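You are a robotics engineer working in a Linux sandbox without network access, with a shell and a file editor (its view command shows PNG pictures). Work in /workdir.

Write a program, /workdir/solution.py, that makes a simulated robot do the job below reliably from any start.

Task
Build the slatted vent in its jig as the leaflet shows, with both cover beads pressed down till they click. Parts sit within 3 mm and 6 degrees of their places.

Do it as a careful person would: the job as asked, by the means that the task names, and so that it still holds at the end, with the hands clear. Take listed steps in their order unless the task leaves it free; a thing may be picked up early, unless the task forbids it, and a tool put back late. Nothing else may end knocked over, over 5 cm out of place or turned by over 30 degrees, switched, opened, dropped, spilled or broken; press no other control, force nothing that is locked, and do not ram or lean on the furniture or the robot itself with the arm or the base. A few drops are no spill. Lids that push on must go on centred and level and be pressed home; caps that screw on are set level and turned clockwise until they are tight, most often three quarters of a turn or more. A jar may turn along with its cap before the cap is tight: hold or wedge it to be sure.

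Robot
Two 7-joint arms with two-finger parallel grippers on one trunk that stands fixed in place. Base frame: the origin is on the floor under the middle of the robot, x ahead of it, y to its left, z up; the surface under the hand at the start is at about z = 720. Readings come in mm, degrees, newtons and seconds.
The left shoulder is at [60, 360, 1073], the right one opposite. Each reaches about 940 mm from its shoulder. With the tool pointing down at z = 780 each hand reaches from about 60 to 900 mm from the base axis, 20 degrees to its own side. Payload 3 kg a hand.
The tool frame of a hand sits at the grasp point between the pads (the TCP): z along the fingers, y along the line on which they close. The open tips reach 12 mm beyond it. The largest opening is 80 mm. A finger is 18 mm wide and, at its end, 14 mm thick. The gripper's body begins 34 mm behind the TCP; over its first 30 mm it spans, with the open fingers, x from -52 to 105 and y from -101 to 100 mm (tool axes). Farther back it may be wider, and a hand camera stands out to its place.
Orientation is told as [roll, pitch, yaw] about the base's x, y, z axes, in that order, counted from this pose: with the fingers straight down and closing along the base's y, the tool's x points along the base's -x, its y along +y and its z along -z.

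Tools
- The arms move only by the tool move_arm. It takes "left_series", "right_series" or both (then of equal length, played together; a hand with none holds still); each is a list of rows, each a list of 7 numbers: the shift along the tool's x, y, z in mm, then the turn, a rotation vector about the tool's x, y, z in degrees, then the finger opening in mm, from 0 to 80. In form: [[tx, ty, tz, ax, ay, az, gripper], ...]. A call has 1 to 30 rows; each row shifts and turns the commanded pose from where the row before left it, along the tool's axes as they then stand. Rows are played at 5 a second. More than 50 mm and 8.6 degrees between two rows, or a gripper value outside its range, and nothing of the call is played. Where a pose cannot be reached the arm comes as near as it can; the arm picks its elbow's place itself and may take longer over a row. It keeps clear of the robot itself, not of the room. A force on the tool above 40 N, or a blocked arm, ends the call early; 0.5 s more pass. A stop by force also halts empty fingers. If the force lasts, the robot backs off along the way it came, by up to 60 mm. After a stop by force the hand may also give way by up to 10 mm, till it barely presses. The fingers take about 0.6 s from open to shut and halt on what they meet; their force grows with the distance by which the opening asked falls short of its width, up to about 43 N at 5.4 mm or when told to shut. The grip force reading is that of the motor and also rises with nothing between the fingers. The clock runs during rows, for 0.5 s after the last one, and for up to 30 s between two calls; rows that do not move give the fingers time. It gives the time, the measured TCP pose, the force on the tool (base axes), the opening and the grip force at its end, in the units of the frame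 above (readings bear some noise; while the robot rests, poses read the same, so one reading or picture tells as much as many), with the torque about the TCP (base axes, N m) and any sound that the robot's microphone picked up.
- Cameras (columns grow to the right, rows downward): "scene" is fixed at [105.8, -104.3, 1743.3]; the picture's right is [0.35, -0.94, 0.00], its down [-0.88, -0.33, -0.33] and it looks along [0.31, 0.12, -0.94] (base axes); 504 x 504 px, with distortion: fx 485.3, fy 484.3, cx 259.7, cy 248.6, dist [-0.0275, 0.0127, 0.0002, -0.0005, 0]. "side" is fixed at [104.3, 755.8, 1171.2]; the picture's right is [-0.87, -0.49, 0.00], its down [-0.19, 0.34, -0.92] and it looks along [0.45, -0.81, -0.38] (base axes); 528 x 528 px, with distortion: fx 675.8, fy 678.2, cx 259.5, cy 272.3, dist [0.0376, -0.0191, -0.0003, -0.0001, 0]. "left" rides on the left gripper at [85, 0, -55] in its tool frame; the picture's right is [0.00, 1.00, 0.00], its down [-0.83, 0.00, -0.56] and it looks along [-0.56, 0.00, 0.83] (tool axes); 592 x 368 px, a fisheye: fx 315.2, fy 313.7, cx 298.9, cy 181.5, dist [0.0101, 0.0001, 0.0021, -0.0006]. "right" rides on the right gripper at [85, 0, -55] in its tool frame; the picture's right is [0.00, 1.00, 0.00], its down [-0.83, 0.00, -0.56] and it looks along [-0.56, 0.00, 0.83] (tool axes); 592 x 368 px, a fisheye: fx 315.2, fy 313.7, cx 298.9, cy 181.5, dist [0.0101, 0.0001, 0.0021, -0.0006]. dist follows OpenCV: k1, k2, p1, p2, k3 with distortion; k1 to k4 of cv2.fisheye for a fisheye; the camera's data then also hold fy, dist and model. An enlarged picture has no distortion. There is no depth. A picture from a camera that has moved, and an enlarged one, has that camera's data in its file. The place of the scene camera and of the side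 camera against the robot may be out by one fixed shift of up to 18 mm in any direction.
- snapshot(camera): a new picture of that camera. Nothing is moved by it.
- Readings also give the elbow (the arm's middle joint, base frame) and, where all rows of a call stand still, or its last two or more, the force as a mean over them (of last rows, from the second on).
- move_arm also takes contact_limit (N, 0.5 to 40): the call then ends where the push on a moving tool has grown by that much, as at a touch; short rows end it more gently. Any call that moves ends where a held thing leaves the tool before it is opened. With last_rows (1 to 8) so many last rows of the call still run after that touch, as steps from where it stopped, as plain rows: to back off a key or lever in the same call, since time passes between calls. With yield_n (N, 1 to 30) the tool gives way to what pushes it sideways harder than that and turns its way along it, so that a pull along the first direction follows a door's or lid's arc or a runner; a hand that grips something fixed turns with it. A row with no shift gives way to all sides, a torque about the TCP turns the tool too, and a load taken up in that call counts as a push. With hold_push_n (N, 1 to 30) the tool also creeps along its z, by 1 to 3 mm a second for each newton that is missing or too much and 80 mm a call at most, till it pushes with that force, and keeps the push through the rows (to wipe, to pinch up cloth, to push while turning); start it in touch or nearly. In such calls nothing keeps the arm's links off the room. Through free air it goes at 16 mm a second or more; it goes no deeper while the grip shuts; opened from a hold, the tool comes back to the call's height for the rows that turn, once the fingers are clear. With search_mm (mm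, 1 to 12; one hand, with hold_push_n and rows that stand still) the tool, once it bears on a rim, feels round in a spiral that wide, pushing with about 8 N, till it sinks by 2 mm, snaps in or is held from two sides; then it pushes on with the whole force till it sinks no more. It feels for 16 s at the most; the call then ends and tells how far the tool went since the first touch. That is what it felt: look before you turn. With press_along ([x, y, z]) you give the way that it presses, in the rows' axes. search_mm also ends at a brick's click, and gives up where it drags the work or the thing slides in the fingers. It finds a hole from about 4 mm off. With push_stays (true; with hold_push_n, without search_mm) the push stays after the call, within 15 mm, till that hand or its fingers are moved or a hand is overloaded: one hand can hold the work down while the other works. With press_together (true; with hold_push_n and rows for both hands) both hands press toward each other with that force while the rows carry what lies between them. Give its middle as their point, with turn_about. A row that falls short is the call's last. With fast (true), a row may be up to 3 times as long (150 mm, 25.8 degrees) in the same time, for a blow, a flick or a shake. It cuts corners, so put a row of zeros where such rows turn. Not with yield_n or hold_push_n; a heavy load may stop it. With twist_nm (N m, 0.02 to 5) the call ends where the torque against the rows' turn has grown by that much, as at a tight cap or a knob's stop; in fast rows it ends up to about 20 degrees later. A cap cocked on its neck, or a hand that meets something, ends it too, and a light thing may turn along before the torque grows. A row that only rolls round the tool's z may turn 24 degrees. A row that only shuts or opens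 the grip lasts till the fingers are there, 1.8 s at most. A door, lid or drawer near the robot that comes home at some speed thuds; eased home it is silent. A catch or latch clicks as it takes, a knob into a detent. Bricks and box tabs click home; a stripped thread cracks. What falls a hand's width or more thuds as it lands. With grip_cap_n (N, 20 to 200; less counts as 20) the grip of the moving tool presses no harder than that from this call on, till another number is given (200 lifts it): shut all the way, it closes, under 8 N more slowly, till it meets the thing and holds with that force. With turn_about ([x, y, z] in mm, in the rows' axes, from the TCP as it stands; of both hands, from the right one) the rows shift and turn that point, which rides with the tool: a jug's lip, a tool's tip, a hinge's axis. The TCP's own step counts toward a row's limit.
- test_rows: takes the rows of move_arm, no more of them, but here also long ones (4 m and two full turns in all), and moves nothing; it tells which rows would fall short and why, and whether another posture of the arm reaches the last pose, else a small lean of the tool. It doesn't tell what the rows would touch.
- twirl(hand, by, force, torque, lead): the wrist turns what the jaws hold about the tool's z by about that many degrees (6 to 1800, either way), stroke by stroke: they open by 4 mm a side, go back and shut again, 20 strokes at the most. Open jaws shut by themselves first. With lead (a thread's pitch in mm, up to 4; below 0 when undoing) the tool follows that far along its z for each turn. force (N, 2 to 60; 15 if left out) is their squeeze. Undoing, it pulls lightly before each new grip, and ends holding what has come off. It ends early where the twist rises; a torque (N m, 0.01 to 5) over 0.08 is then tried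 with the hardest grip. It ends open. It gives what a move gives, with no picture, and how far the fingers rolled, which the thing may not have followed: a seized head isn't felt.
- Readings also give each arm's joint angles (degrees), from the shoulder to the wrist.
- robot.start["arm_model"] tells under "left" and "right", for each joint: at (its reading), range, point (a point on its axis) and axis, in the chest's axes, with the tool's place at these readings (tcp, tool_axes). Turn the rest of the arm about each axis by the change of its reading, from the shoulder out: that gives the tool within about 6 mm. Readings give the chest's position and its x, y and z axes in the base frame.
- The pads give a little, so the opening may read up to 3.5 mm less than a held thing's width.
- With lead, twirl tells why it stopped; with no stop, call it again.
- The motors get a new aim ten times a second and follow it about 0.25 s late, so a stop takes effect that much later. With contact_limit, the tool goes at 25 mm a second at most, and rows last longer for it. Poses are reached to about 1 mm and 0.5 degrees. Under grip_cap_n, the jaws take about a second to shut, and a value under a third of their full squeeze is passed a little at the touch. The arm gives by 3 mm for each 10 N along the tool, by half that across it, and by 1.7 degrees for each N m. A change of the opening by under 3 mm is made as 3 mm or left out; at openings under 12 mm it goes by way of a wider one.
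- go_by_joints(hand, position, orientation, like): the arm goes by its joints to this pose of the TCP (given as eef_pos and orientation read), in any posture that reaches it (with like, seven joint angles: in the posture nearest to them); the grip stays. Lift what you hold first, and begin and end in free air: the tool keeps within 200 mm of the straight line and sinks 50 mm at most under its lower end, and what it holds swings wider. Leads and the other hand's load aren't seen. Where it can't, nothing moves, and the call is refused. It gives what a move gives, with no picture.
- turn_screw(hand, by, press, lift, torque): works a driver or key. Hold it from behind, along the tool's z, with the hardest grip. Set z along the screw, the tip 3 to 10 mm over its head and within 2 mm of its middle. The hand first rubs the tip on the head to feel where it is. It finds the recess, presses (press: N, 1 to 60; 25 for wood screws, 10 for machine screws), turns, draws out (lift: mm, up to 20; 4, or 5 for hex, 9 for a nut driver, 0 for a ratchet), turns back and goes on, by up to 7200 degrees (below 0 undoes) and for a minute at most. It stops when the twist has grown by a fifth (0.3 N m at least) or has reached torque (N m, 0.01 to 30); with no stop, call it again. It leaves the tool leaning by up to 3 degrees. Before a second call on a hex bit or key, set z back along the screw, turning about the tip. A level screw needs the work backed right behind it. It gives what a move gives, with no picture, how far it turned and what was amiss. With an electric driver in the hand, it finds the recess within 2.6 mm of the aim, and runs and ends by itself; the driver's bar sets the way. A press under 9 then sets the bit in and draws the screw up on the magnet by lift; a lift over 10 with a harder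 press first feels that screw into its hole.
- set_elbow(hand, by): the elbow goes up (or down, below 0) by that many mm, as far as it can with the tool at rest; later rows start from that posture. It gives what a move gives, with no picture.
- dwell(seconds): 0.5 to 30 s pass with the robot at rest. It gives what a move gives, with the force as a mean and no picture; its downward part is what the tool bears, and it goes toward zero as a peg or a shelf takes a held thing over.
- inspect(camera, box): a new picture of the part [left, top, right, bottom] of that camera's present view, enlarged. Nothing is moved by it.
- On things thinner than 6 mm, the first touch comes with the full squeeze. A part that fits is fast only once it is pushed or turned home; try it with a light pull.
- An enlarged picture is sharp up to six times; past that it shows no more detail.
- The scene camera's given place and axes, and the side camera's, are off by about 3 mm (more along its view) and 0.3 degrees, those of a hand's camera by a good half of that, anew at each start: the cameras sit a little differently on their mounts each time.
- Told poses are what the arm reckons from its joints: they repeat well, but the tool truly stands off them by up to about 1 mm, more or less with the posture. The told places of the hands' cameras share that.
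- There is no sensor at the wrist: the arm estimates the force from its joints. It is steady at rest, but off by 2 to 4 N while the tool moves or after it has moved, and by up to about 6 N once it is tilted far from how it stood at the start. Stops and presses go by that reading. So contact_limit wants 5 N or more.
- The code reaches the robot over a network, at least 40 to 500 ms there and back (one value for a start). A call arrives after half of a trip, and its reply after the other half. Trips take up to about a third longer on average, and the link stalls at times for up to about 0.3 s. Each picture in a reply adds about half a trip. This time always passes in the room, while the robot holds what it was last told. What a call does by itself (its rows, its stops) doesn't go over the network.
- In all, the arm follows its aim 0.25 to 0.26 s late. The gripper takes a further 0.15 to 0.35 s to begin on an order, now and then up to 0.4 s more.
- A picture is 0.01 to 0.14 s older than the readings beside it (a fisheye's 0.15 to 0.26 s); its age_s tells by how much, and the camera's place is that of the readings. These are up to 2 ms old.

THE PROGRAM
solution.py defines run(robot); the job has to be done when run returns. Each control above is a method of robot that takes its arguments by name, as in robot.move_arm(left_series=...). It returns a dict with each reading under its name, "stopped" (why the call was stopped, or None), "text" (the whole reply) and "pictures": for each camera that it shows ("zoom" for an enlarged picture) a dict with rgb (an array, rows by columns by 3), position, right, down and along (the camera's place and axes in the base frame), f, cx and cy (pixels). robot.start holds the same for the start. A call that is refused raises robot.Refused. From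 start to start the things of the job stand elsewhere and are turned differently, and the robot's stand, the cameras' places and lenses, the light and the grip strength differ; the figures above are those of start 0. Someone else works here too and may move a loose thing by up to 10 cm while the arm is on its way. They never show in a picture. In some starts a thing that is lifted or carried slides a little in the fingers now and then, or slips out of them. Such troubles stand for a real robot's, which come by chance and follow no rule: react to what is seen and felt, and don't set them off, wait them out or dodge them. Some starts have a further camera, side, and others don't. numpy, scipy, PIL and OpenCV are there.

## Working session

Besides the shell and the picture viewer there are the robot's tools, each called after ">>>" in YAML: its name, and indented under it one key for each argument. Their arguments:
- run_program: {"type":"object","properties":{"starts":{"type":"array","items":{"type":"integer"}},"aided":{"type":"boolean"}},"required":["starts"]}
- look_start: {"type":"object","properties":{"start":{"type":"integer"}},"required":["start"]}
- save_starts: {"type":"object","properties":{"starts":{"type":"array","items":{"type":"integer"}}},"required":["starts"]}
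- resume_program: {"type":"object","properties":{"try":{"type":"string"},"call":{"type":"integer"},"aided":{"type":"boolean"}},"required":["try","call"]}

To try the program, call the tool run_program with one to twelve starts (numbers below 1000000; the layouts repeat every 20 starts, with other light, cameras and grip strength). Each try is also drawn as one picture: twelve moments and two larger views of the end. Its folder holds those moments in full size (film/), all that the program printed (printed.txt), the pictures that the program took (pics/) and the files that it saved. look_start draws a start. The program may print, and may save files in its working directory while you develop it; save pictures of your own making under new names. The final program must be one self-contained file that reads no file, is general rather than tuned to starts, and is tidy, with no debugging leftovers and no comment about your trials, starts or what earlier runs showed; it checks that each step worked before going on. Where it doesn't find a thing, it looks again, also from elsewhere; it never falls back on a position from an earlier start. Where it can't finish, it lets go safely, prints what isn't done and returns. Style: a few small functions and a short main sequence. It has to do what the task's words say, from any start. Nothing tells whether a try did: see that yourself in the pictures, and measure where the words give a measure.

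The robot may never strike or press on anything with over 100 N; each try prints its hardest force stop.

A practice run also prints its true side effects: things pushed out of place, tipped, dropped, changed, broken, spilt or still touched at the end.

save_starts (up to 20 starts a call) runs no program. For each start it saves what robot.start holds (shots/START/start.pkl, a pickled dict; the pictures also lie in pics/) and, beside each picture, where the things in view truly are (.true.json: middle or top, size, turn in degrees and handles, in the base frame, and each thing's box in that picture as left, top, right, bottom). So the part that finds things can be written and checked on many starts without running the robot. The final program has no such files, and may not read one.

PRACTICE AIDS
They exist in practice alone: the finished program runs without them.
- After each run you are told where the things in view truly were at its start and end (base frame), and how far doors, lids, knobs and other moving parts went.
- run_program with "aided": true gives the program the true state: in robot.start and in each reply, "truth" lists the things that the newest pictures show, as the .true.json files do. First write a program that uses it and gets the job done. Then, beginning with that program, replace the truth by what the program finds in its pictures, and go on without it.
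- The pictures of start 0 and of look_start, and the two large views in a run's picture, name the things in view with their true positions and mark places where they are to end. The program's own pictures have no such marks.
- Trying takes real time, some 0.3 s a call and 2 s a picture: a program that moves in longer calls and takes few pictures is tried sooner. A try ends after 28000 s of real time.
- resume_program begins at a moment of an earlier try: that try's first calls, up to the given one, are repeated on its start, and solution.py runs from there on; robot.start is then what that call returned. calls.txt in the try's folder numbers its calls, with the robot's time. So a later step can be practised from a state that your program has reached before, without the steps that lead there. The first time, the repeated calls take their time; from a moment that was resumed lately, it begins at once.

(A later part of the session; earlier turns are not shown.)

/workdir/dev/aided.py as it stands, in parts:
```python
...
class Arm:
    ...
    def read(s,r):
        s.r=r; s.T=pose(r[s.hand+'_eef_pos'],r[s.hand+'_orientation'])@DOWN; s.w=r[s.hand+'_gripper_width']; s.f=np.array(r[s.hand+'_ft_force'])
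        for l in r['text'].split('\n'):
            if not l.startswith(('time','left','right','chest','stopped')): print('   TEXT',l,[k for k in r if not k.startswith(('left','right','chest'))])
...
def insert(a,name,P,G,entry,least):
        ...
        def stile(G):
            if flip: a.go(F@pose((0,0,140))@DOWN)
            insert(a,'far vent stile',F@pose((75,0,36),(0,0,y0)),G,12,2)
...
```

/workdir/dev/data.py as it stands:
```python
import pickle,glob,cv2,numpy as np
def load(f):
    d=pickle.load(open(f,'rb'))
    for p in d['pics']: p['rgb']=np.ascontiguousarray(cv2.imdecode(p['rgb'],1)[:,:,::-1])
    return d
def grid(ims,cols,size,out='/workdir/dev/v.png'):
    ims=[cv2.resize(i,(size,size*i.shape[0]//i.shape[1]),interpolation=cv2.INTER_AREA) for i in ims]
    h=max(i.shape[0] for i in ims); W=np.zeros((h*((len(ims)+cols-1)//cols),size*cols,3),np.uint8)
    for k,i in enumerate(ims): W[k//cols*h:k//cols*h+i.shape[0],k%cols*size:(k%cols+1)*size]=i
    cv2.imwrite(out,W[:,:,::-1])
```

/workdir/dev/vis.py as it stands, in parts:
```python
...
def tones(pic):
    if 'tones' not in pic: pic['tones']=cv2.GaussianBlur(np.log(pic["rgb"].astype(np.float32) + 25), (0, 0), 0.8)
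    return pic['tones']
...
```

View /workdir/dev/v.png

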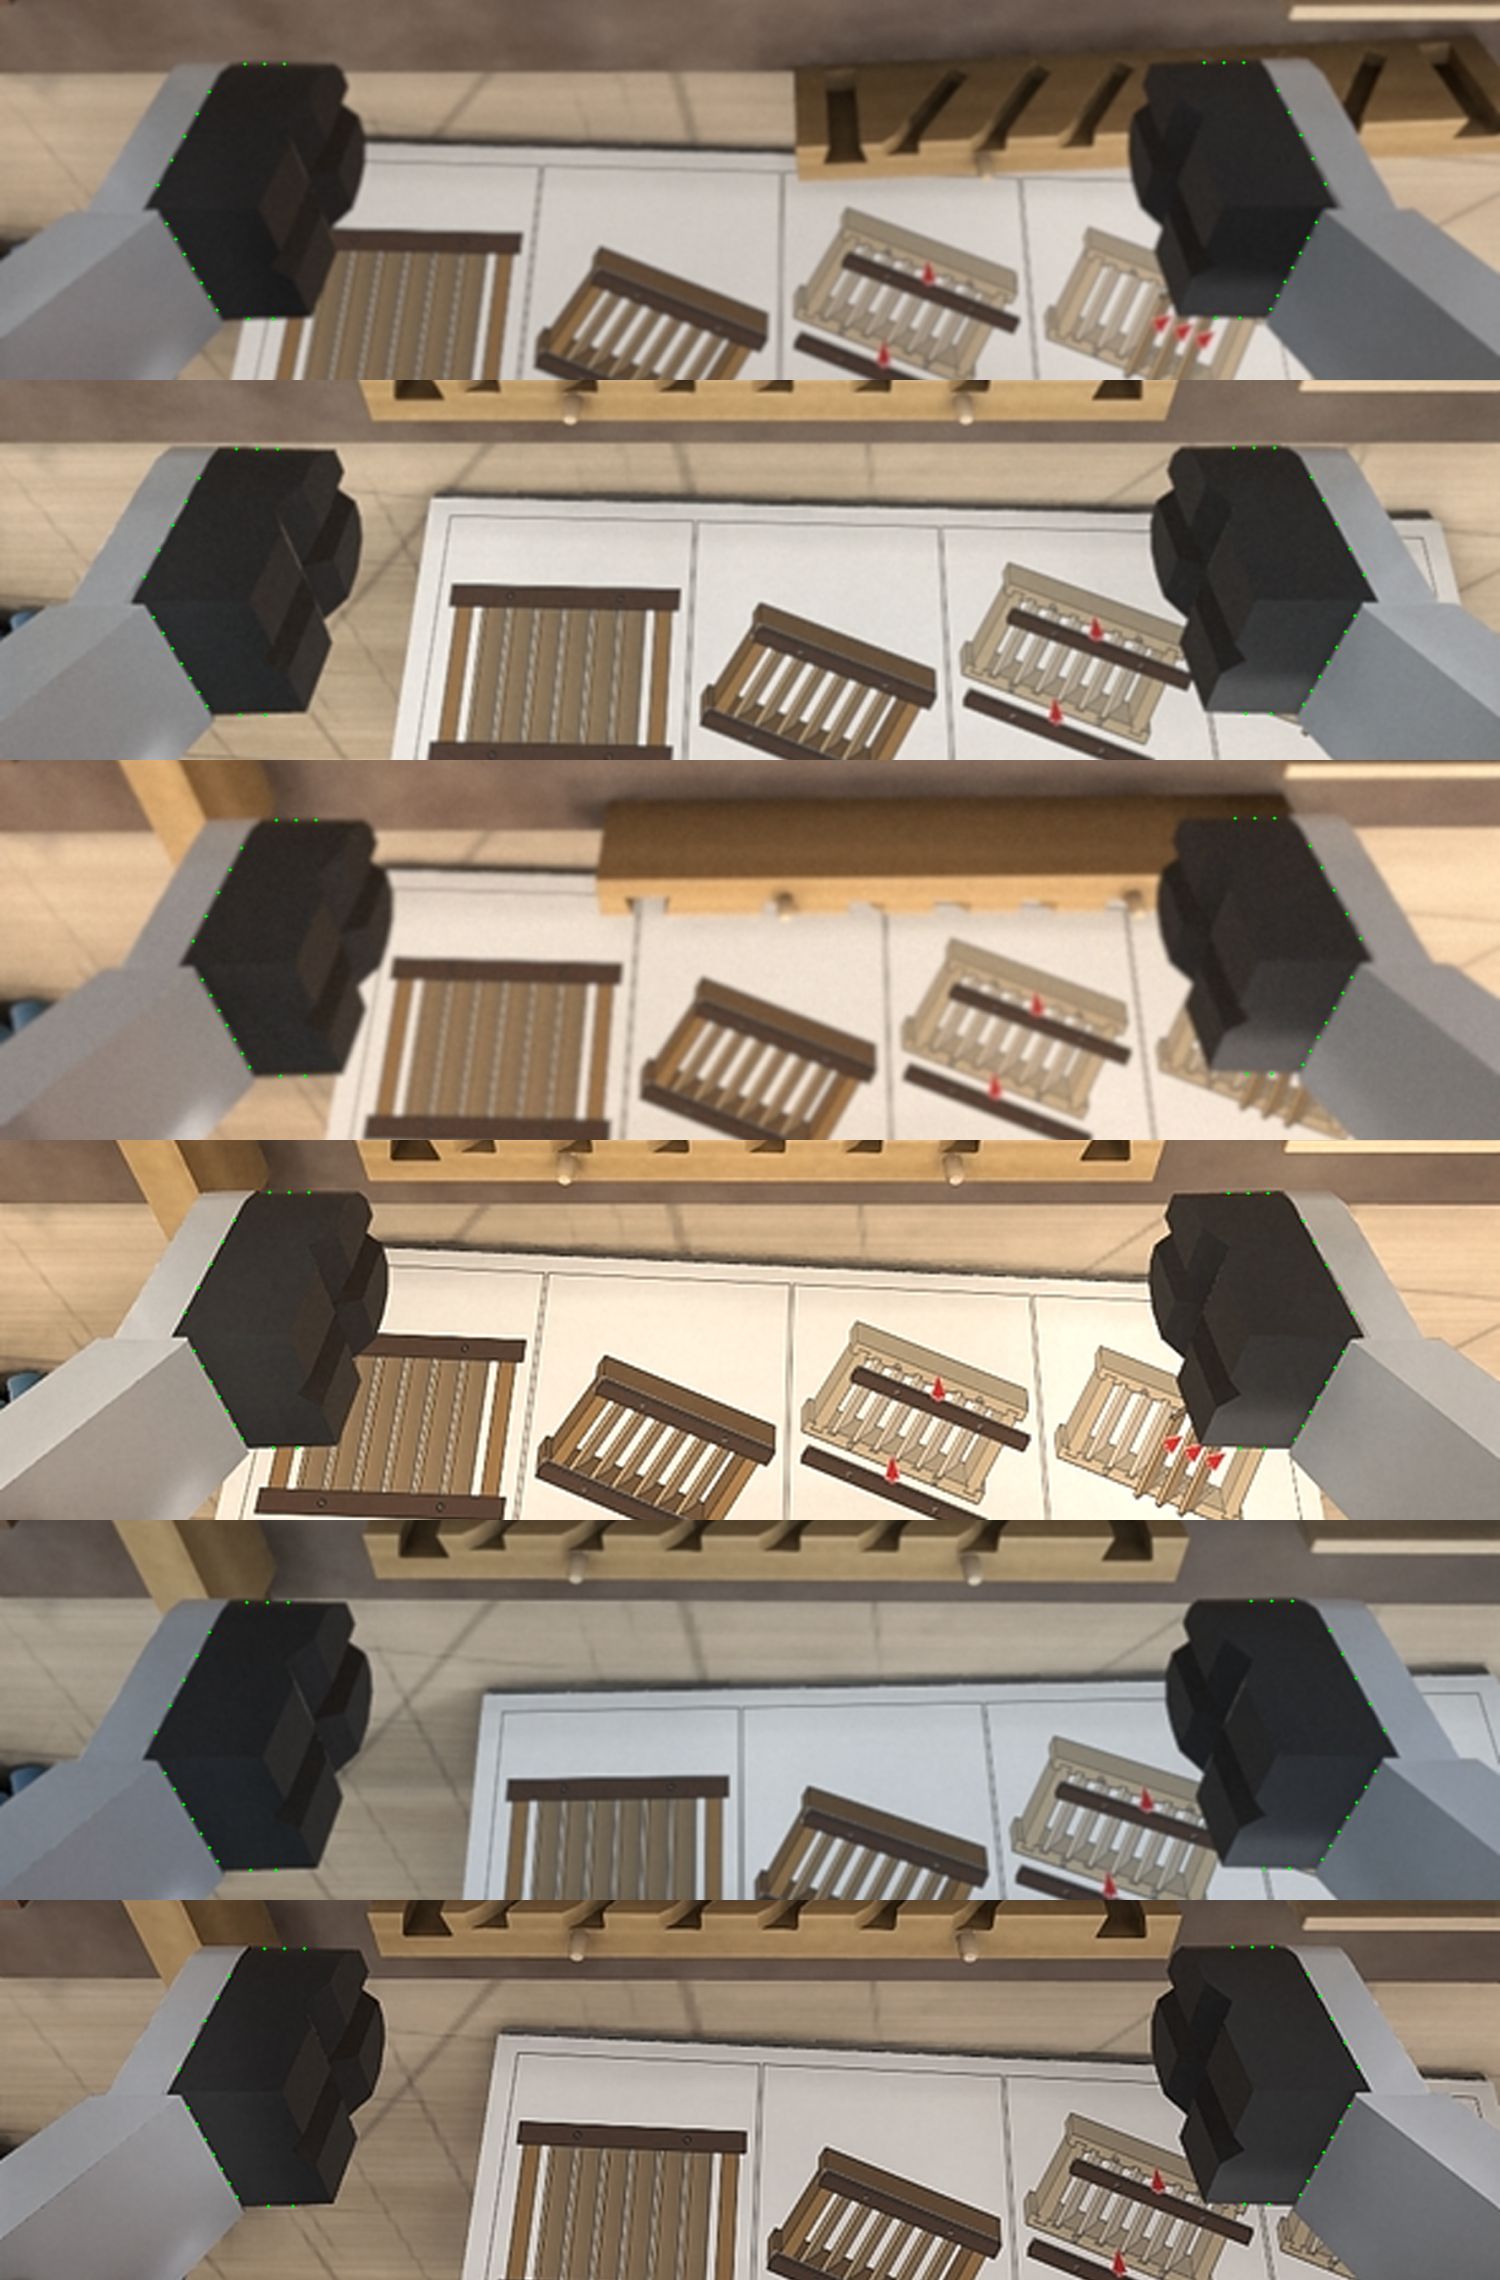

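```bash
mkdir -p /workdir/dev/src && cd /workdir/dev/src && cat > a_head.py <<'E'
"""Builds the slatted vent: far stile, two rails, six slats and two cover beads.

Everything is found with the hand cameras, by laying the parts' edges over the picture.
Poses are 4 x 4 matrices in mm and degrees. A part's frame lies in the middle of its top
face with x along it; the jig's frame lies midway between the stiles' top faces, with x
toward the far stile.
"""
from collections import namedtuple
from itertools import product

import cv2
import numpy as np
from numpy.linalg import inv, norm
from scipy.spatial.transform import Rotation


# ---------------------------------------------------------------- geometry

def pose(at=(0, 0, 0), rpy=(0, 0, 0)):
    T = np.eye(4)
    T[:3, :3] = Rotation.from_euler("xyz", rpy, degrees=True).as_matrix()
    T[:3, 3] = at
    return T


def apply(T, points):
    return np.asarray(points, float) @ T[:3, :3].T + T[:3, 3]


def raised(T, by):
    return pose((0, 0, by)) @ T


def turn_of(T):
    return Rotation.from_matrix(T[:3, :3]).as_rotvec(degrees=True)


def yaw_of(T):
    return np.degrees(np.arctan2(T[1, 0], T[0, 0]))


def line(*corners, z=0.0, longest=4.0):
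    """A run of edges through the corners, cut into short pieces."""
    corners = np.array([(*corner, z)[:3] for corner in corners], float)
    pieces = []
    for a, b in zip(corners, corners[1:]):
        cuts = np.linspace(a, b, int(np.ceil(norm(b - a) / longest)) + 1)
        pieces += zip(cuts, cuts[1:])
    return np.array(pieces)


def oblong(x0, x1, y0, y1, z=0.0):
    return line((x0, y0), (x1, y0), (x1, y1), (x0, y1), (x0, y0), z=z)


def ring(x, y, radius, z=0.0):
    angles = np.arange(9) * np.pi / 4
    return line(*zip(x + radius * np.cos(angles), y + radius * np.sin(angles)), z=z)


def both(edges, mirror):
    return np.vstack([edges, edges * mirror])


def block(T, size):
    """The box that a part of this size fills at the pose T."""
    return T, np.multiply(size, (-0.5, -0.5, -1)), np.multiply(size, (0.5, 0.5, 0))


E
cat > b_kit.py <<'E'
# ---------------------------------------------------------------- the kit and the hand

TABLE, BOARD, FRAME = 720, 17, 36          # the table's top; heights of the board and the frame
MOUTHS = np.arange(6) * 30 - 88.6          # where the slots open, along a stile
PINS = (-60, 60)
DOWN = pose(rpy=(0, 180, 0))
FAR, NEAR = pose((75, 0, 0), (0, 0, 90)), pose((-75, 0, 0), (0, 0, 90))


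def stile_edges():
    socket = np.array([(5.6, 10), (7.9, -0.5), (-7.9, -0.5), (-5.6, 10)])
    mouth = np.array([(6.3, 10), (6.3, 3), (-6.3, 3.5), (-6.3, 10)])
    cuts = [socket + (108, 0), *(mouth + (x, 0) for x in MOUTHS[::-1]), socket - (108, 0)]
    rim = line((-125, 10), (-125, -10), (125, -10), (125, 10), *np.vstack(cuts), (-125, 10))
    return np.vstack([rim, *(ring(x, 0, 2, 8) for x in PINS)])


def rail_edges():
    end = line((-64.5, -9), (64.5, -9), (64.5, -5), (75, -7.5), (75, 7.5), (64.5, 5), (64.5, 9))
    return both(end, (-1, -1, 1))


def slat_edges():
    end = line((71.5, -3, 0), (71.5, -3, -35), (71.5, 3, -35), (71.5, 3, 0), longest=9)
    return np.vstack([oblong(-71.5, 71.5, -3, 3), both(end, (-1, 1, 1))])


def bead_edges():
    return np.vstack([oblong(-125, 125, -11, 11), *(ring(x, 0, 3.75) for x in PINS)])


def jig_edges():
    screws = [ring(x, y, 2.6, -23.7) for x, y in ((92, 42), (60, 132.3), (84, 132.3))]
    stops = both(np.vstack([oblong(52.4, 91.6, 126, 138.6, -24), *screws]), (1, -1, 1))
    fence, plate = oblong(85.6, 98.6, -70, 70, -24), oblong(-64, 64, -89.5, 89.5, -32)
    return np.vstack([apply(NEAR, stile_edges() * (1, -1, 1)), stops, fence, plate])


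def pad_edges(opening):
    """The rims of the finger pads that the hand's camera sees, in the tool's frame."""
    rims = [((9, 9.1, -5.9), (9, 9.1, 6)), ((8, 8, -6.9), (-8, 8, -6.9)),
            ((9, 2.5, 8), (9, 8.1, 8)), ((-9, 2.5, -6.6), (-9, 7, -6.6))]
    return both(np.vstack([line(*rim, longest=2.5) for rim in rims]) + (0, opening / 2, 0), (1, -1, 1))


def hand_blocks(tool, opening):
    finger = [(-0.5, 16, -8, 13), (8, 22, -16, -7), (11, 28, -36, -15)]
    boxes = [((-11, side * (opening / 2 + y0), z0), (11, side * (opening / 2 + y1), z1))
             for side in (-1, 1) for y0, y1, z0, z1 in finger]
    return [(tool, np.array(a), np.array(b)) for a, b in boxes + [((-30, -102, -100), (20, 102, -34))]]


Part = namedtuple("Part", "name edges size hold rests")    # hold: the TCP over the top face
STILE = Part("far stile", stile_edges(), (250, 20, 36), -8, (BOARD, 0))
RAIL = Part("rail", rail_edges(), (150, 18, 35.5), 0, (BOARD, 0))
SLAT = Part("slat", slat_edges(), (143, 6, 35), 2, (BOARD, 0))
BEAD = Part("cover bead", bead_edges(), (250, 22, 9), 4.5, (BOARD + 12, BOARD, 0))
JIG = jig_edges()


E
cat > c_see.py <<'E'
# ---------------------------------------------------------------- seeing

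def sample(image, uv):
    return cv2.remap(image, uv.astype(np.float32), None, cv2.INTER_LINEAR, borderMode=cv2.BORDER_REPLICATE)


def sides_of(edges):
    """Sorts pieces of edge into a model's two long sides (0, 1) and its two ends (2, 3)."""
    run, middle = np.abs(edges[:, 1] - edges[:, 0]), edges.mean(1) - edges.mean((0, 1))
    return np.where(run[:, 0] > 5 * norm(run[:, 1:], axis=1), middle[:, 1] > 0, 2 + (middle[:, 0] > 0))


class View:
    """A picture, the pose of its camera, and the boxes that hide things in it."""

    def __init__(self, picture, eye, blocks):
        self.tones = cv2.GaussianBlur(np.log(picture["rgb"].astype(np.float32) + 25), (0, 0), 0.8)
        self.f, self.centre = picture["f"], np.array([picture["cx"], picture["cy"]])
        self.eye, self.blocks = eye, blocks

    def project(self, points):
        local = apply(inv(self.eye), points)
        return local[..., :2] / np.maximum(local[..., 2:], 1.0) * self.f + self.centre

    def sees(self, points, blocks=()):
        uv = self.project(points)
        seen = ((uv > 4) & (uv < np.array(self.tones.shape[1::-1]) - 5)).all(-1)
        for T, corner, opposite in [*self.blocks, *blocks]:
            eye = apply(inv(T), self.eye[:3, 3])
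            ray = apply(inv(T), points) - eye + 1e-9
            a, b = (corner - eye) / ray, (opposite - eye) / ray
            seen &= np.minimum(a, b).max(-1) > np.minimum(np.maximum(a, b).min(-1), 0.995)
        return seen

    def edges_near(self, ends, reach):
        """For each piece: its normal in the picture, and place and strength of the edges beside it."""
        along = ends[:, 1] - ends[:, 0]
        normal = along[:, ::-1] * (1, -1) / (norm(along, axis=1, keepdims=True) + 1e-9)
        offsets = np.arange(-reach, reach + 0.1, 0.5)
        spots = ends[:, None, 0] + along[:, None] * np.linspace(0.1, 0.9, 7)[:, None]
        uv = spots[:, :, None] + normal[:, None, None] * offsets[:, None]
        profile = sample(self.tones, uv.reshape(-1, len(offsets), 2)).reshape(len(ends), 7, -1, 3).mean(1)
        slope = norm(profile[:, 3:] - profile[:, :-3], axis=2) / 1.5
        before, here, after = slope[:, :-2], slope[:, 1:-1], slope[:, 2:]
        peak = (here > before) & (here >= after)
        where = offsets[1:-4] + 0.75 + 0.25 * (before - after) / np.minimum(before - 2 * here + after, -1e-9)
        return normal, np.where(peak, where, 0), peak * here ** 2 / (here ** 2 + 0.02 ** 2)

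    def fit(self, edges, T, slack, size=None, blurs=(2.0, 1.0, 0.5, 0.25)):
        """Draws a model from the pose T onto the picture's edges; gives the pose and how well it fits.

        slack tells how far each of the six coordinates may be out. With size, the model hides itself.
        """
        slack, shift = np.array(slack, float), np.zeros(6)
        placed = lambda s: T @ pose(s[:3], s[3:])
        for blur in blurs:
            middles = apply(placed(shift), edges.mean(1))
            seen = self.sees(middles, [block(placed(shift), size)] if size else [])
            if seen.sum() < 12:
                return T, 0.0
            ends = self.project(apply(placed(shift), edges[seen]))
            spread = np.maximum(blur * self.f / norm(middles[seen] - self.eye[:3, 3], axis=1), 0.8)[:, None]
            normal, where, strength = self.edges_near(ends, min(np.ceil(3 * spread.max()) + 2, 60))
            moved = lambda s: ((self.project(apply(placed(s), edges[seen])) - ends).mean(1) * normal).sum(1)
            J = np.stack([moved(shift + 0.01 * axis) / 0.01 for axis in np.eye(6)], 1) / spread
            for _ in range(6):
                miss = (where - moved(shift)[:, None]) / spread
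                match = strength * np.exp(-miss ** 2 / 2)
                share = match / (match.sum(1, keepdims=True) + 0.15)
                shift += np.linalg.solve(J.T * share.sum(1) @ J + np.diag(slack ** -2),
                                         J.T @ (share * miss).sum(1) - shift / slack ** 2)
        sides, support = sides_of(edges)[seen], match.max(1)
        if DEBUG is not None: DEBUG.update(ends=ends, sup=support, side=sides, pieces=edges[seen], normal=normal, res=(share*miss*spread).sum(1)/(share.sum(1)+1e-9)*norm(middles[seen] - self.eye[:3, 3], axis=1)/self.f)  #DBG
        per_side = [(support[sides == side].sum() + 0.6) / ((sides == side).sum() + 1) for side in range(4)]
        return placed(shift), np.prod(per_side) ** 0.25

    def edge_maps(self, middle, half):
        """The level plane round a point in 2 mm cells: how much edge there is in each of 16 directions."""
        steps = np.arange(-2 * half, 2 * half + 1.0)
        plane = np.dstack([*np.meshgrid(steps, steps), np.zeros((len(steps),) * 2)]) + middle
        gy, gx = np.gradient(cv2.GaussianBlur(sample(self.tones, self.project(plane)), (0, 0), 0.6), axis=(0, 1))
        a, b = (gx * gx - gy * gy).sum(2), (2 * gx * gy).sum(2)
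        power, near, seen = np.hypot(a, b), np.ones((3, 3)), self.sees(plane[::2, ::2])
        scale = 0.3 * (cv2.dilate(power, near) + 0.02 ** 2)
        maps = [np.maximum(-a * np.cos(turn) - b * np.sin(turn) - 0.7 * power, 0) / scale
                for turn in np.arange(16) * np.pi / 8]
        return [cv2.dilate(m.astype(np.float32), near)[::2, ::2] * seen for m in maps]

    def search(self, edges, middle, radius, yaws, count=6):
        """The likeliest level poses of a model's top outline within radius of a point, at its height."""
        top = edges[(edges[..., 2] == 0).all(1)]
        sides, cells, margin = sides_of(top), int(radius / 2), int(norm(top, axis=2).max() / 2) + 1
        maps, span = self.edge_maps(middle, cells + margin), 2 * cells + 1
        best, best_yaw = np.zeros((2, span, span))
        for yaw in yaws:
            turned = apply(pose(rpy=(0, 0, yaw)), top)
            run, spots = turned[:, 1] - turned[:, 0], np.rint(turned.mean(1) / 2).astype(int) + margin
            ways = np.rint(np.arctan2(run[:, 1], run[:, 0]) * 16 / np.pi).astype(int) % 16
            sums = np.zeros((4, span, span), np.float32)
            for side, way, (x, y, _) in zip(sides, ways, spots):
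                sums[side] += maps[way][y:y + span, x:x + span]
            score = sums.prod(0)
            best_yaw[score > best], best = yaw, np.maximum(best, score)
        found = []
        for _ in range(count):
            y, x = np.unravel_index(best.argmax(), best.shape)
            found.append(pose(middle + np.array([x - cells, y - cells, 0]) * 2, (0, 0, best_yaw[y, x])))
            cv2.circle(best, (int(x), int(y)), 2, 0, -1)
        return found


E
cat > ../lib.py <<'E'
import sys,glob,pickle,time; sys.path.insert(0,'/workdir/dev')
from data import load,grid
DEBUG={}
for _f in sorted(glob.glob('/workdir/dev/src/[a-y]_*.py')): exec(compile(open(_f).read(),_f,'exec'))
np.set_printoptions(precision=2,suppress=True,linewidth=200)
def vec(T): return np.r_[T[:3,3],turn_of(T)]
def eye_of(p):
    E=np.eye(4); E[:3]=np.array([p[k] for k in('right','down','along','position')]).T; return E
def draw(v,dbgs,k=2):
    im=cv2.resize(v.rgb,None,fx=k,fy=k,interpolation=cv2.INTER_CUBIC)
    for d in dbgs:
        for e,s in zip(d.get('ends',[]),d.get('sup',[])):
            m=(e.mean(0)+.5)*k-.5; cv2.circle(im,tuple(int(x) for x in np.round(m*16)),36,(0,255,0) if s>.4 else (255,0,0),-1,cv2.LINE_AA,4)
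    return im
BO=dict(enumerate([(460,40),(510,-10),(510,90),(610,-10),(510,40),(610,-10),(460,-10),(560,40),(610,90),(560,90),(610,90),(560,140),(460,-10),(610,-10),(460,90),(660,40),(510,-10),(460,-10),(510,140),(610,140)]))
def jig_true(s): b=BO[s%20]; return pose((b[0]-60,b[1],773))
_M={}
def old_view(s,f):
    "calibrated view of the aided data set; returns view, tool pose"
    d=load(f); h=d['hand']
    if (s,h) not in _M:
        r=pickle.load(open(f'/workdir/shots/{s}/start.pkl','rb'))
        told=inv(pose(r[h+'_eef_pos'],r[h+'_orientation'])@DOWN)@eye_of(r['pictures'][h])
        c=[load(g) for g in sorted(glob.glob(f'/workdir/runs/009_start{s}/d*survey.pkl'))[:-1]]
        c=max([x for x in c if x['hand']==h],key=lambda x:x['w'])
        T,q=View(c['pics'][1],told,[]).fit(pad_edges(c['w']),np.eye(4),(3,3,3,.17,.17,.17),blurs=(3,2,1,.5,.25,.15))
        _M[s,h]=told,inv(T)@told
    told,true=_M[s,h]; p=d['pics'][1]; tool=eye_of(p)@inv(told)
    v=View(p,tool@true,hand_blocks(tool,d['w'])); v.rgb=p['rgb']; v.tool=tool; v.d=d
    return v
E
cd ..; cat > t6.py <<'E'
from lib import *
ims=[]
for s in (0,1,2,4,5,6):
    v=old_view(s,f'/workdir/runs/009_start{s}/d001_survey.pkl'); J=jig_true(s)
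    t=time.time(); c=v.search(JIG@np.eye(3),J[:3,3]+[30,20,0],200,range(-90,91,2)); t1=time.time()-t
    c=v.search(stile_edges()*(1,-1,1),J[:3,3]+[30,20,0],200,range(0,181,2)); 
    out=[]
    for T in c:
        T=T@inv(NEAR); F,q=v.fit(JIG,T,(3,3,3,.3,.3,2)); out.append((q,vec(inv(J)@T),vec(inv(J)@F)))
    print(s,'%.1f %.1f'%(t1,time.time()-t))
    for o in out[:3]: print('   %.2f'%o[0],o[1][[0,1,5]],o[2])
E
python t6.py
```

```text
0 0.6 1.4
   0.85 [-1.  0.  0.] [ 0.2   0.17  0.53  0.05 -0.05  0.17]
   0.35 [  1. -30.   0.] [  0.25 -29.84   0.43  -0.06  -0.1    0.16]
   0.36 [ 1. 30.  0.] [ 0.06 30.21  0.8   0.49 -0.    0.21]
1 0.5 1.2
   0.86 [-1.  0.  0.] [-1.31  0.09  0.04 -0.    0.36  0.05]
   0.36 [ -1. -30.   0.] [ -1.27 -29.98  -0.54  -0.26   0.1    0.05]
   0.37 [-1. 30.  0.] [-1.39 30.07  0.41  0.82  0.4   0.1 ]
2 0.5 1.3
   0.84 [1. 0. 0.] [ 0.52 -0.01  0.51 -0.08 -0.05  0.03]
   0.39 [ 1. 30.  0.] [ 0.42 30.07  1.07  0.49  0.15  0.09]
   0.37 [  1. -30.   0.] [  0.49 -30.     0.61   0.    -0.02   0.04]
4 0.5 1.2
   0.86 [-1.  0.  0.] [-0.16 -0.49  0.47 -0.06  0.04 -0.11]
   0.38 [-1. 30.  0.] [-0.15 29.39  1.28  1.03  0.14 -0.08]
   0.36 [ -1. -30.   0.] [ -0.24 -30.5    0.19  -0.39  -0.14  -0.09]
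5 0.5 1.2
   0.86 [-1.  0.  0.] [-0.26  0.92  0.88  0.07 -0.04 -0.09]
   0.35 [ -1. -30.   0.] [ -0.33 -29.08   0.53  -0.15  -0.19  -0.08]
   0.86 [ 2.95 -0.62 -2.  ] [-0.26  0.92  0.88  0.07 -0.03 -0.09]
6 0.6 1.3
   0.86 [1. 0. 0.] [ 1.21  0.6   0.21  0.23 -0.22  0.09]
   0.38 [ 1. 30.  0.] [ 1.12 30.53  0.88  0.93 -0.14  0.1 ]
   0.36 [  1. -30.   0.] [  1.27 -29.48  -0.28   0.09  -0.3    0.08]
```

```bash
cd /workdir/dev; cat > t7.py <<'E'
from lib import *
K=dict(stile=STILE,rail=RAIL,slat=SLAT,bead=BEAD)
kind,tag=sys.argv[1:3]; part=K[kind]; ims=[]; RES={}
for s in (0,1,2,4,5,6):
    fs=sorted(glob.glob(f'/workdir/runs/009_start{s}/d*{tag}_{kind}.pkl'))
    for f in fs[::3] if kind=='slat' else fs:
        v=old_view(s,f); J=jig_true(s); res=[]
        for yaw in ((0,180) if kind=='stile' else (0,)):
            T0=v.tool@DOWN@pose((0,0,-70 if tag=='hover' else -part.hold),(0,0,yaw))
            if tag=='hover': c=v.search(part.edges,T0[:3,3],20,yaw_of(T0)+np.arange(-10,11,2),3); sl=(3,3,2,.3,.5,2)
            else: c=[T0]; sl=(3,.7,2,.3,2,.4)
            for C in c:
                T,q=v.fit(part.edges,C,sl,part.size); res.append((q,T,dict(DEBUG),T0,yaw))
        q,T,g,T0,yaw=max(res,key=lambda r:r[0]); gs=[g]
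        Y=pose(rpy=(0,0,yaw)); out=''
        for pc,r,sp,n in zip(g['pieces'],g['res'],g['sup'],g['normal']):
            if sp>.5 and (yaw==0 or kind!='stile'): RES.setdefault(tuple(np.round(pc.mean(0),1)),[]).append(r)
        if tag=='held':
            v.blocks+=[block(T,part.size),block(J@NEAR,STILE.size)]
            m=JIG
            if kind!='stile': v.blocks+=[block(J@FAR,STILE.size)]; m=np.vstack([JIG,apply(FAR,STILE.edges)])
            F,q2=v.fit(m,J,(1.5,1.5,1,.15,.15,.2),blurs=(1.5,.8,.4,.25)); gs.append(dict(DEBUG)); out='%s %.2f'%(vec(inv(J)@F),q2)
        print(s,v.d['hand'][0],vec(Y@inv(T0)@T@Y),'%.2f'%q,out)
        ims.append(draw(v,gs))
if len(sys.argv)>3: ims=[ims[int(i)] for i in sys.argv[3].split(',')]
grid(ims[:6],3,600)
if len(sys.argv)>4:
    for k,r in RES.items():
        if len(r)>3: print([float(x) for x in k],'%.2f'%np.mean(r),end='; ')
E
for k in stile rail slat bead; do echo $k; python t7.py $k hover; done
```

```text
stile
0 l [ 2.71 -0.04  0.38  0.13 -0.42 -0.26] 0.86 
1 r [-0.18  1.49  0.07  0.19  0.39  0.14] 0.90 
2 l [ 1.28 -0.34  0.97  0.17  0.02 -0.65] 0.87 
4 l [ 0.76 -0.21 -0.03 -0.28 -0.13 -0.34] 0.91 
5 r [ 0.4   0.48  0.15 -0.    0.16 -0.32] 0.87 
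6 r [-1.73  0.12  0.52  0.3   0.12 -0.12] 0.90 
rail
0 r [ 0.22 -0.59  1.96 -0.11  0.72  0.29] 0.90 
0 r [-0.98  0.37  2.97  0.29  0.4   0.62] 0.88 
1 r [-0.79  0.41  0.96 -0.13  0.73  0.75] 0.95 
1 r [-1.55  1.5   1.09  0.27  0.76 -0.12] 0.91 
2 r [-0.04  1.25  5.2   0.34  0.24  0.31] 0.91 
2 r [ 0.11 -0.68  2.81 -0.06  0.48  0.1 ] 0.90 
4 r [ 1.03  0.37  1.66  0.04  0.34 -0.01] 0.94 
4 r [-0.52 -0.67  1.19 -0.12  0.25 -0.26] 0.78 
5 r [-1.48  2.99  4.05  0.27  0.18 -0.25] 0.92 
5 r [ 0.95  1.09  2.58  0.11  0.39 -0.26] 0.95 
6 r [-0.18  0.63  3.17  0.05  0.08  0.04] 0.96 
6 r [ 1.54 -0.91  2.35 -0.06 -0.06 -0.18] 0.95 
slat
0 l [ 0.75 -0.23  0.63  0.59 -0.18  0.19] 0.88 
0 l [ 1.21 -2.18  0.41 -0.13 -0.2   0.28] 0.81 
1 l [ 1.45 -0.13  0.83 -0.09  0.12 -0.14] 0.85 
1 l [ 0.78 -0.14  0.18 -0.62  0.17 -0.17] 0.86 
2 l [-16.91  -4.57  -0.02  -0.03   0.37  -3.  ] 0.45 
2 l [ 0.36 -0.35  0.25  0.15  0.    0.15] 0.84 
4 l [ 0.29 -0.82 -0.87 -0.26 -0.04 -0.03] 0.90 
4 l [-16.93  -1.14   0.09  -0.13  -0.01  -0.18] 0.60 
5 l [ 1.7  -1.13  0.88  0.17 -0.5  -0.1 ] 0.90 
5 l [ 2.33  0.31 -0.83  0.09 -0.25 -0.27] 0.91 
6 l [ 1.01  0.66  0.02  0.09 -0.22 -0.32] 0.89 
6 l [ 1.45  0.8  -0.51  0.2  -0.33 -0.28] 0.91 
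bead
0 r [ 0.49  1.25  2.78  0.2   0.02 -0.19] 0.68 
0 r [ 2.34 -0.2   0.09  0.23 -0.12  0.15] 0.70 
1 r [ 0.8  -1.19 -0.26 -0.06 -0.   -0.17] 0.81 
1 r [-1.61 -0.33 -0.88  0.08  0.28 -0.12] 0.84 
2 r [ 1.07  0.96  0.49 -0.09  0.04  0.4 ] 0.72 
2 r [0.7  0.51 1.11 0.16 0.03 0.15] 0.74 
4 r [ 1.39  0.44  2.32  0.04 -0.19 -0.09] 0.86 
4 r [-1.16  0.77  0.08  0.18  0.01 -0.21] 0.85 
5 r [-0.87  2.45  1.43  0.4   0.15 -0.1 ] 0.83 
5 r [-0.33  0.79  1.68 -0.14 -0.06 -0.07] 0.84 
6 r [ 0.21  0.66  1.86  0.31 -0.29  0.  ] 0.88 
6 r [ 0.3  -0.8   0.83 -0.2  -0.19 -0.08] 0.91 
```

```bash
cd /workdir/dev; for k in stile rail bead slat; do echo $k; python t7.py $k held; done
```

```text
stile
0 l [ 1.08 -0.13  1.58  0.02 -0.37  0.12] 0.78 [-0.6   0.68  0.25 -0.05 -0.12 -0.02] 0.81
1 r [ 0.66 -0.05  0.4   0.02  0.03  0.13] 0.80 [-0.6   0.1  -0.43 -0.   -0.06  0.23] 0.79
2 l [ 0.84 -0.    0.35 -0.05 -0.1  -0.05] 0.82 [ 0.87 -0.41  0.56 -0.03 -0.1  -0.03] 0.81
4 l [ 1.79  0.03  0.33 -0.06  0.01 -0.1 ] 0.81 [ 0.78  0.14  0.17 -0.03 -0.18 -0.26] 0.82
5 r [ 0.87  0.05  0.42 -0.07 -0.12 -0.15] 0.81 [-0.35 -0.89 -0.38  0.04 -0.18  0.09] 0.72
6 r [ 0.55 -0.04  1.96 -0.02 -0.15  0.04] 0.88 [ 0.64 -0.15  0.14  0.08 -0.19  0.15] 0.77
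rail
0 r [-3.12 -0.08  1.66 -0.01  0.48  0.21] 0.49 [ 0.03 -0.35  1.48  0.08  0.   -0.02] 0.64
0 r [ 0.44  0.07  1.19 -0.01  0.25 -0.04] 0.82 [-0.12  0.09  1.94 -0.03  0.25 -0.04] 0.68
1 r [-0.19 -0.08  0.77 -0.    0.53  0.41] 0.82 [-0.16  0.03  0.45 -0.21  0.05 -0.07] 0.64
1 r [ 0.25 -0.2   1.31  0.    0.15  0.04] 0.83 [ 0.13 -0.22  0.22  0.16  0.08  0.35] 0.72
2 r [-0.33 -0.16  0.97  0.02  0.25  0.23] 0.91 [-0.37  0.43  1.26  0.04  0.11  0.12] 0.69
2 r [ 0.55 -0.13  1.52  0.    0.11  0.55] 0.89 [ 0.47 -0.62  0.66 -0.04  0.19  0.25] 0.66
4 r [ 0.07 -0.05  1.45 -0.    0.1  -0.02] 0.83 [0.25 0.18 1.16 0.1  0.04 0.14] 0.68
4 r [-0.23  0.    1.72 -0.    0.01  0.03] 0.81 [ 0.35 -0.31  0.94  0.02 -0.27  0.18] 0.77
5 r [-0.41 -0.01  1.67  0.    0.47 -0.21] 0.83 [ 0.1   0.53  1.21 -0.03 -0.15 -0.12] 0.70
5 r [-1.25 -0.02  1.01  0.01  0.08  0.1 ] 0.84 [-0.33  1.02  1.    0.02 -0.23  0.01] 0.64
6 r [ 1.29 -0.09  1.    0.   -0.21 -0.09] 0.87 [ 1.07  0.24  1.33 -0.03 -0.37  0.02] 0.76
6 r [ 0.86 -0.06  1.87 -0.   -0.13  0.24] 0.83 [ 1.55  0.11  0.78  0.01 -0.35  0.01] 0.78
bead
0 r [-0.44 -0.03  0.97  0.01 -0.19  0.24] 0.68 [ 1.54 -0.07 -1.49 -0.07 -0.13  0.09] 0.79
0 r [ 0.8  -0.08  1.37 -0.01  0.06 -0.22] 0.67 [ 0.61  0.04 -0.45  0.    0.08 -0.03] 0.36
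1 r [ 0.23 -0.09  0.67  0.    0.09 -0.22] 0.84 [-0.1  -1.9  -1.43 -0.09  0.06  0.12] 0.69
1 r [ 0.3  -0.11  0.42 -0.    0.27 -0.05] 0.85 [ 0.43 -0.6  -0.75 -0.06  0.    0.  ] 0.49
2 r [ 0.22 -0.11  0.79  0.   -0.22  0.34] 0.77 [ 0.42  1.18 -2.43 -0.11  0.09  0.03] 0.75
2 r [ 0.58 -0.14  0.36  0.    0.27  0.12] 0.75 [ 1.66  0.1  -1.28 -0.08  0.02  0.07] 0.46
4 r [ 1.3  -0.04  0.59  0.02  0.09 -0.07] 0.78 [ 0.49 -0.18 -1.73 -0.21 -0.05  0.18] 0.75
4 r [ 0.52 -0.06  1.64 -0.   -0.11  0.23] 0.80 [-0.34 -1.29 -0.08  0.08 -0.09  0.08] 0.54
5 r [-0.11  0.01  0.45  0.   -0.15 -0.07] 0.84 [ 0.39 -1.72 -0.55  0.   -0.09  0.01] 0.64
5 r [ 0.23 -0.01  0.9  -0.01 -0.03 -0.16] 0.84 [ 0.6  -3.48 -0.29  0.09 -0.08  0.  ] 0.49
6 r [ 0.7  -0.07  1.93  0.   -0.23  0.04] 0.91 [ 0.86 -2.4  -1.15 -0.07 -0.06  0.11] 0.66
6 r [ 1.11 -0.07  0.56  0.   -0.19 -0.25] 0.87 [ 0.86 -0.41 -0.76 -0.06 -0.01 -0.04] 0.45
slat
0 l [ 0.25 -0.07  0.42  0.15 -0.14  0.13] 0.59 [-0.23 -0.02  0.15  0.03 -0.07  0.17] 0.63
0 l [ 1.31 -0.12 -1.63  0.29  0.11  0.08] 0.65 [ 0.08 -0.39 -0.14  0.11 -0.14  0.13] 0.60
1 l [-0.06  0.02 -0.94  0.08 -0.95 -0.06] 0.73 [ 0.06 -0.67  0.67 -0.07  0.1   0.  ] 0.66
1 l [-1.17  0.03  0.03  0.32 -1.37 -0.17] 0.72 [ 0.01 -0.95  0.66 -0.11  0.11 -0.17] 0.57
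2 l [ 1.14  0.08 -0.96 -0.12  0.65  0.04] 0.56 [ 0.26 -0.43  0.54  0.01 -0.03 -0.03] 0.61
2 l [ 0.45  0.04 -0.75  0.13 -0.14 -0.06] 0.71 [ 0.55 -0.29  1.28 -0.09 -0.25 -0.09] 0.57
4 l [-1.55  0.03 -1.76  0.1  -2.64 -0.16] 0.75 [ 0.3  -0.1   0.54 -0.26  0.12 -0.14] 0.61
4 l [-0.03  0.11 -1.02 -0.04 -1.31 -0.14] 0.78 [ 0.22 -0.77  1.25 -0.37  0.08 -0.26] 0.57
5 l [ 0.63  0.09  0.54  0.14 -1.95 -0.04] 0.71 [ 1.01 -0.47 -1.28 -0.16  0.43 -0.1 ] 0.75
5 l [-0.19  0.09 -0.71 -0.15 -1.74 -0.12] 0.67 [ 0.55 -0.68  0.28 -0.2  -0.07  0.02] 0.64
6 l [ 0.32  0.01 -1.65  0.11  0.81 -0.17] 0.61 [ 1.4   0.04  0.9   0.03 -0.08 -0.26] 0.62
6 l [ 0.56 -0.06  0.   -0.    0.98 -0.33] 0.64 [ 0.73 -0.72  1.48 -0.17 -0.18 -0.44] 0.57
```

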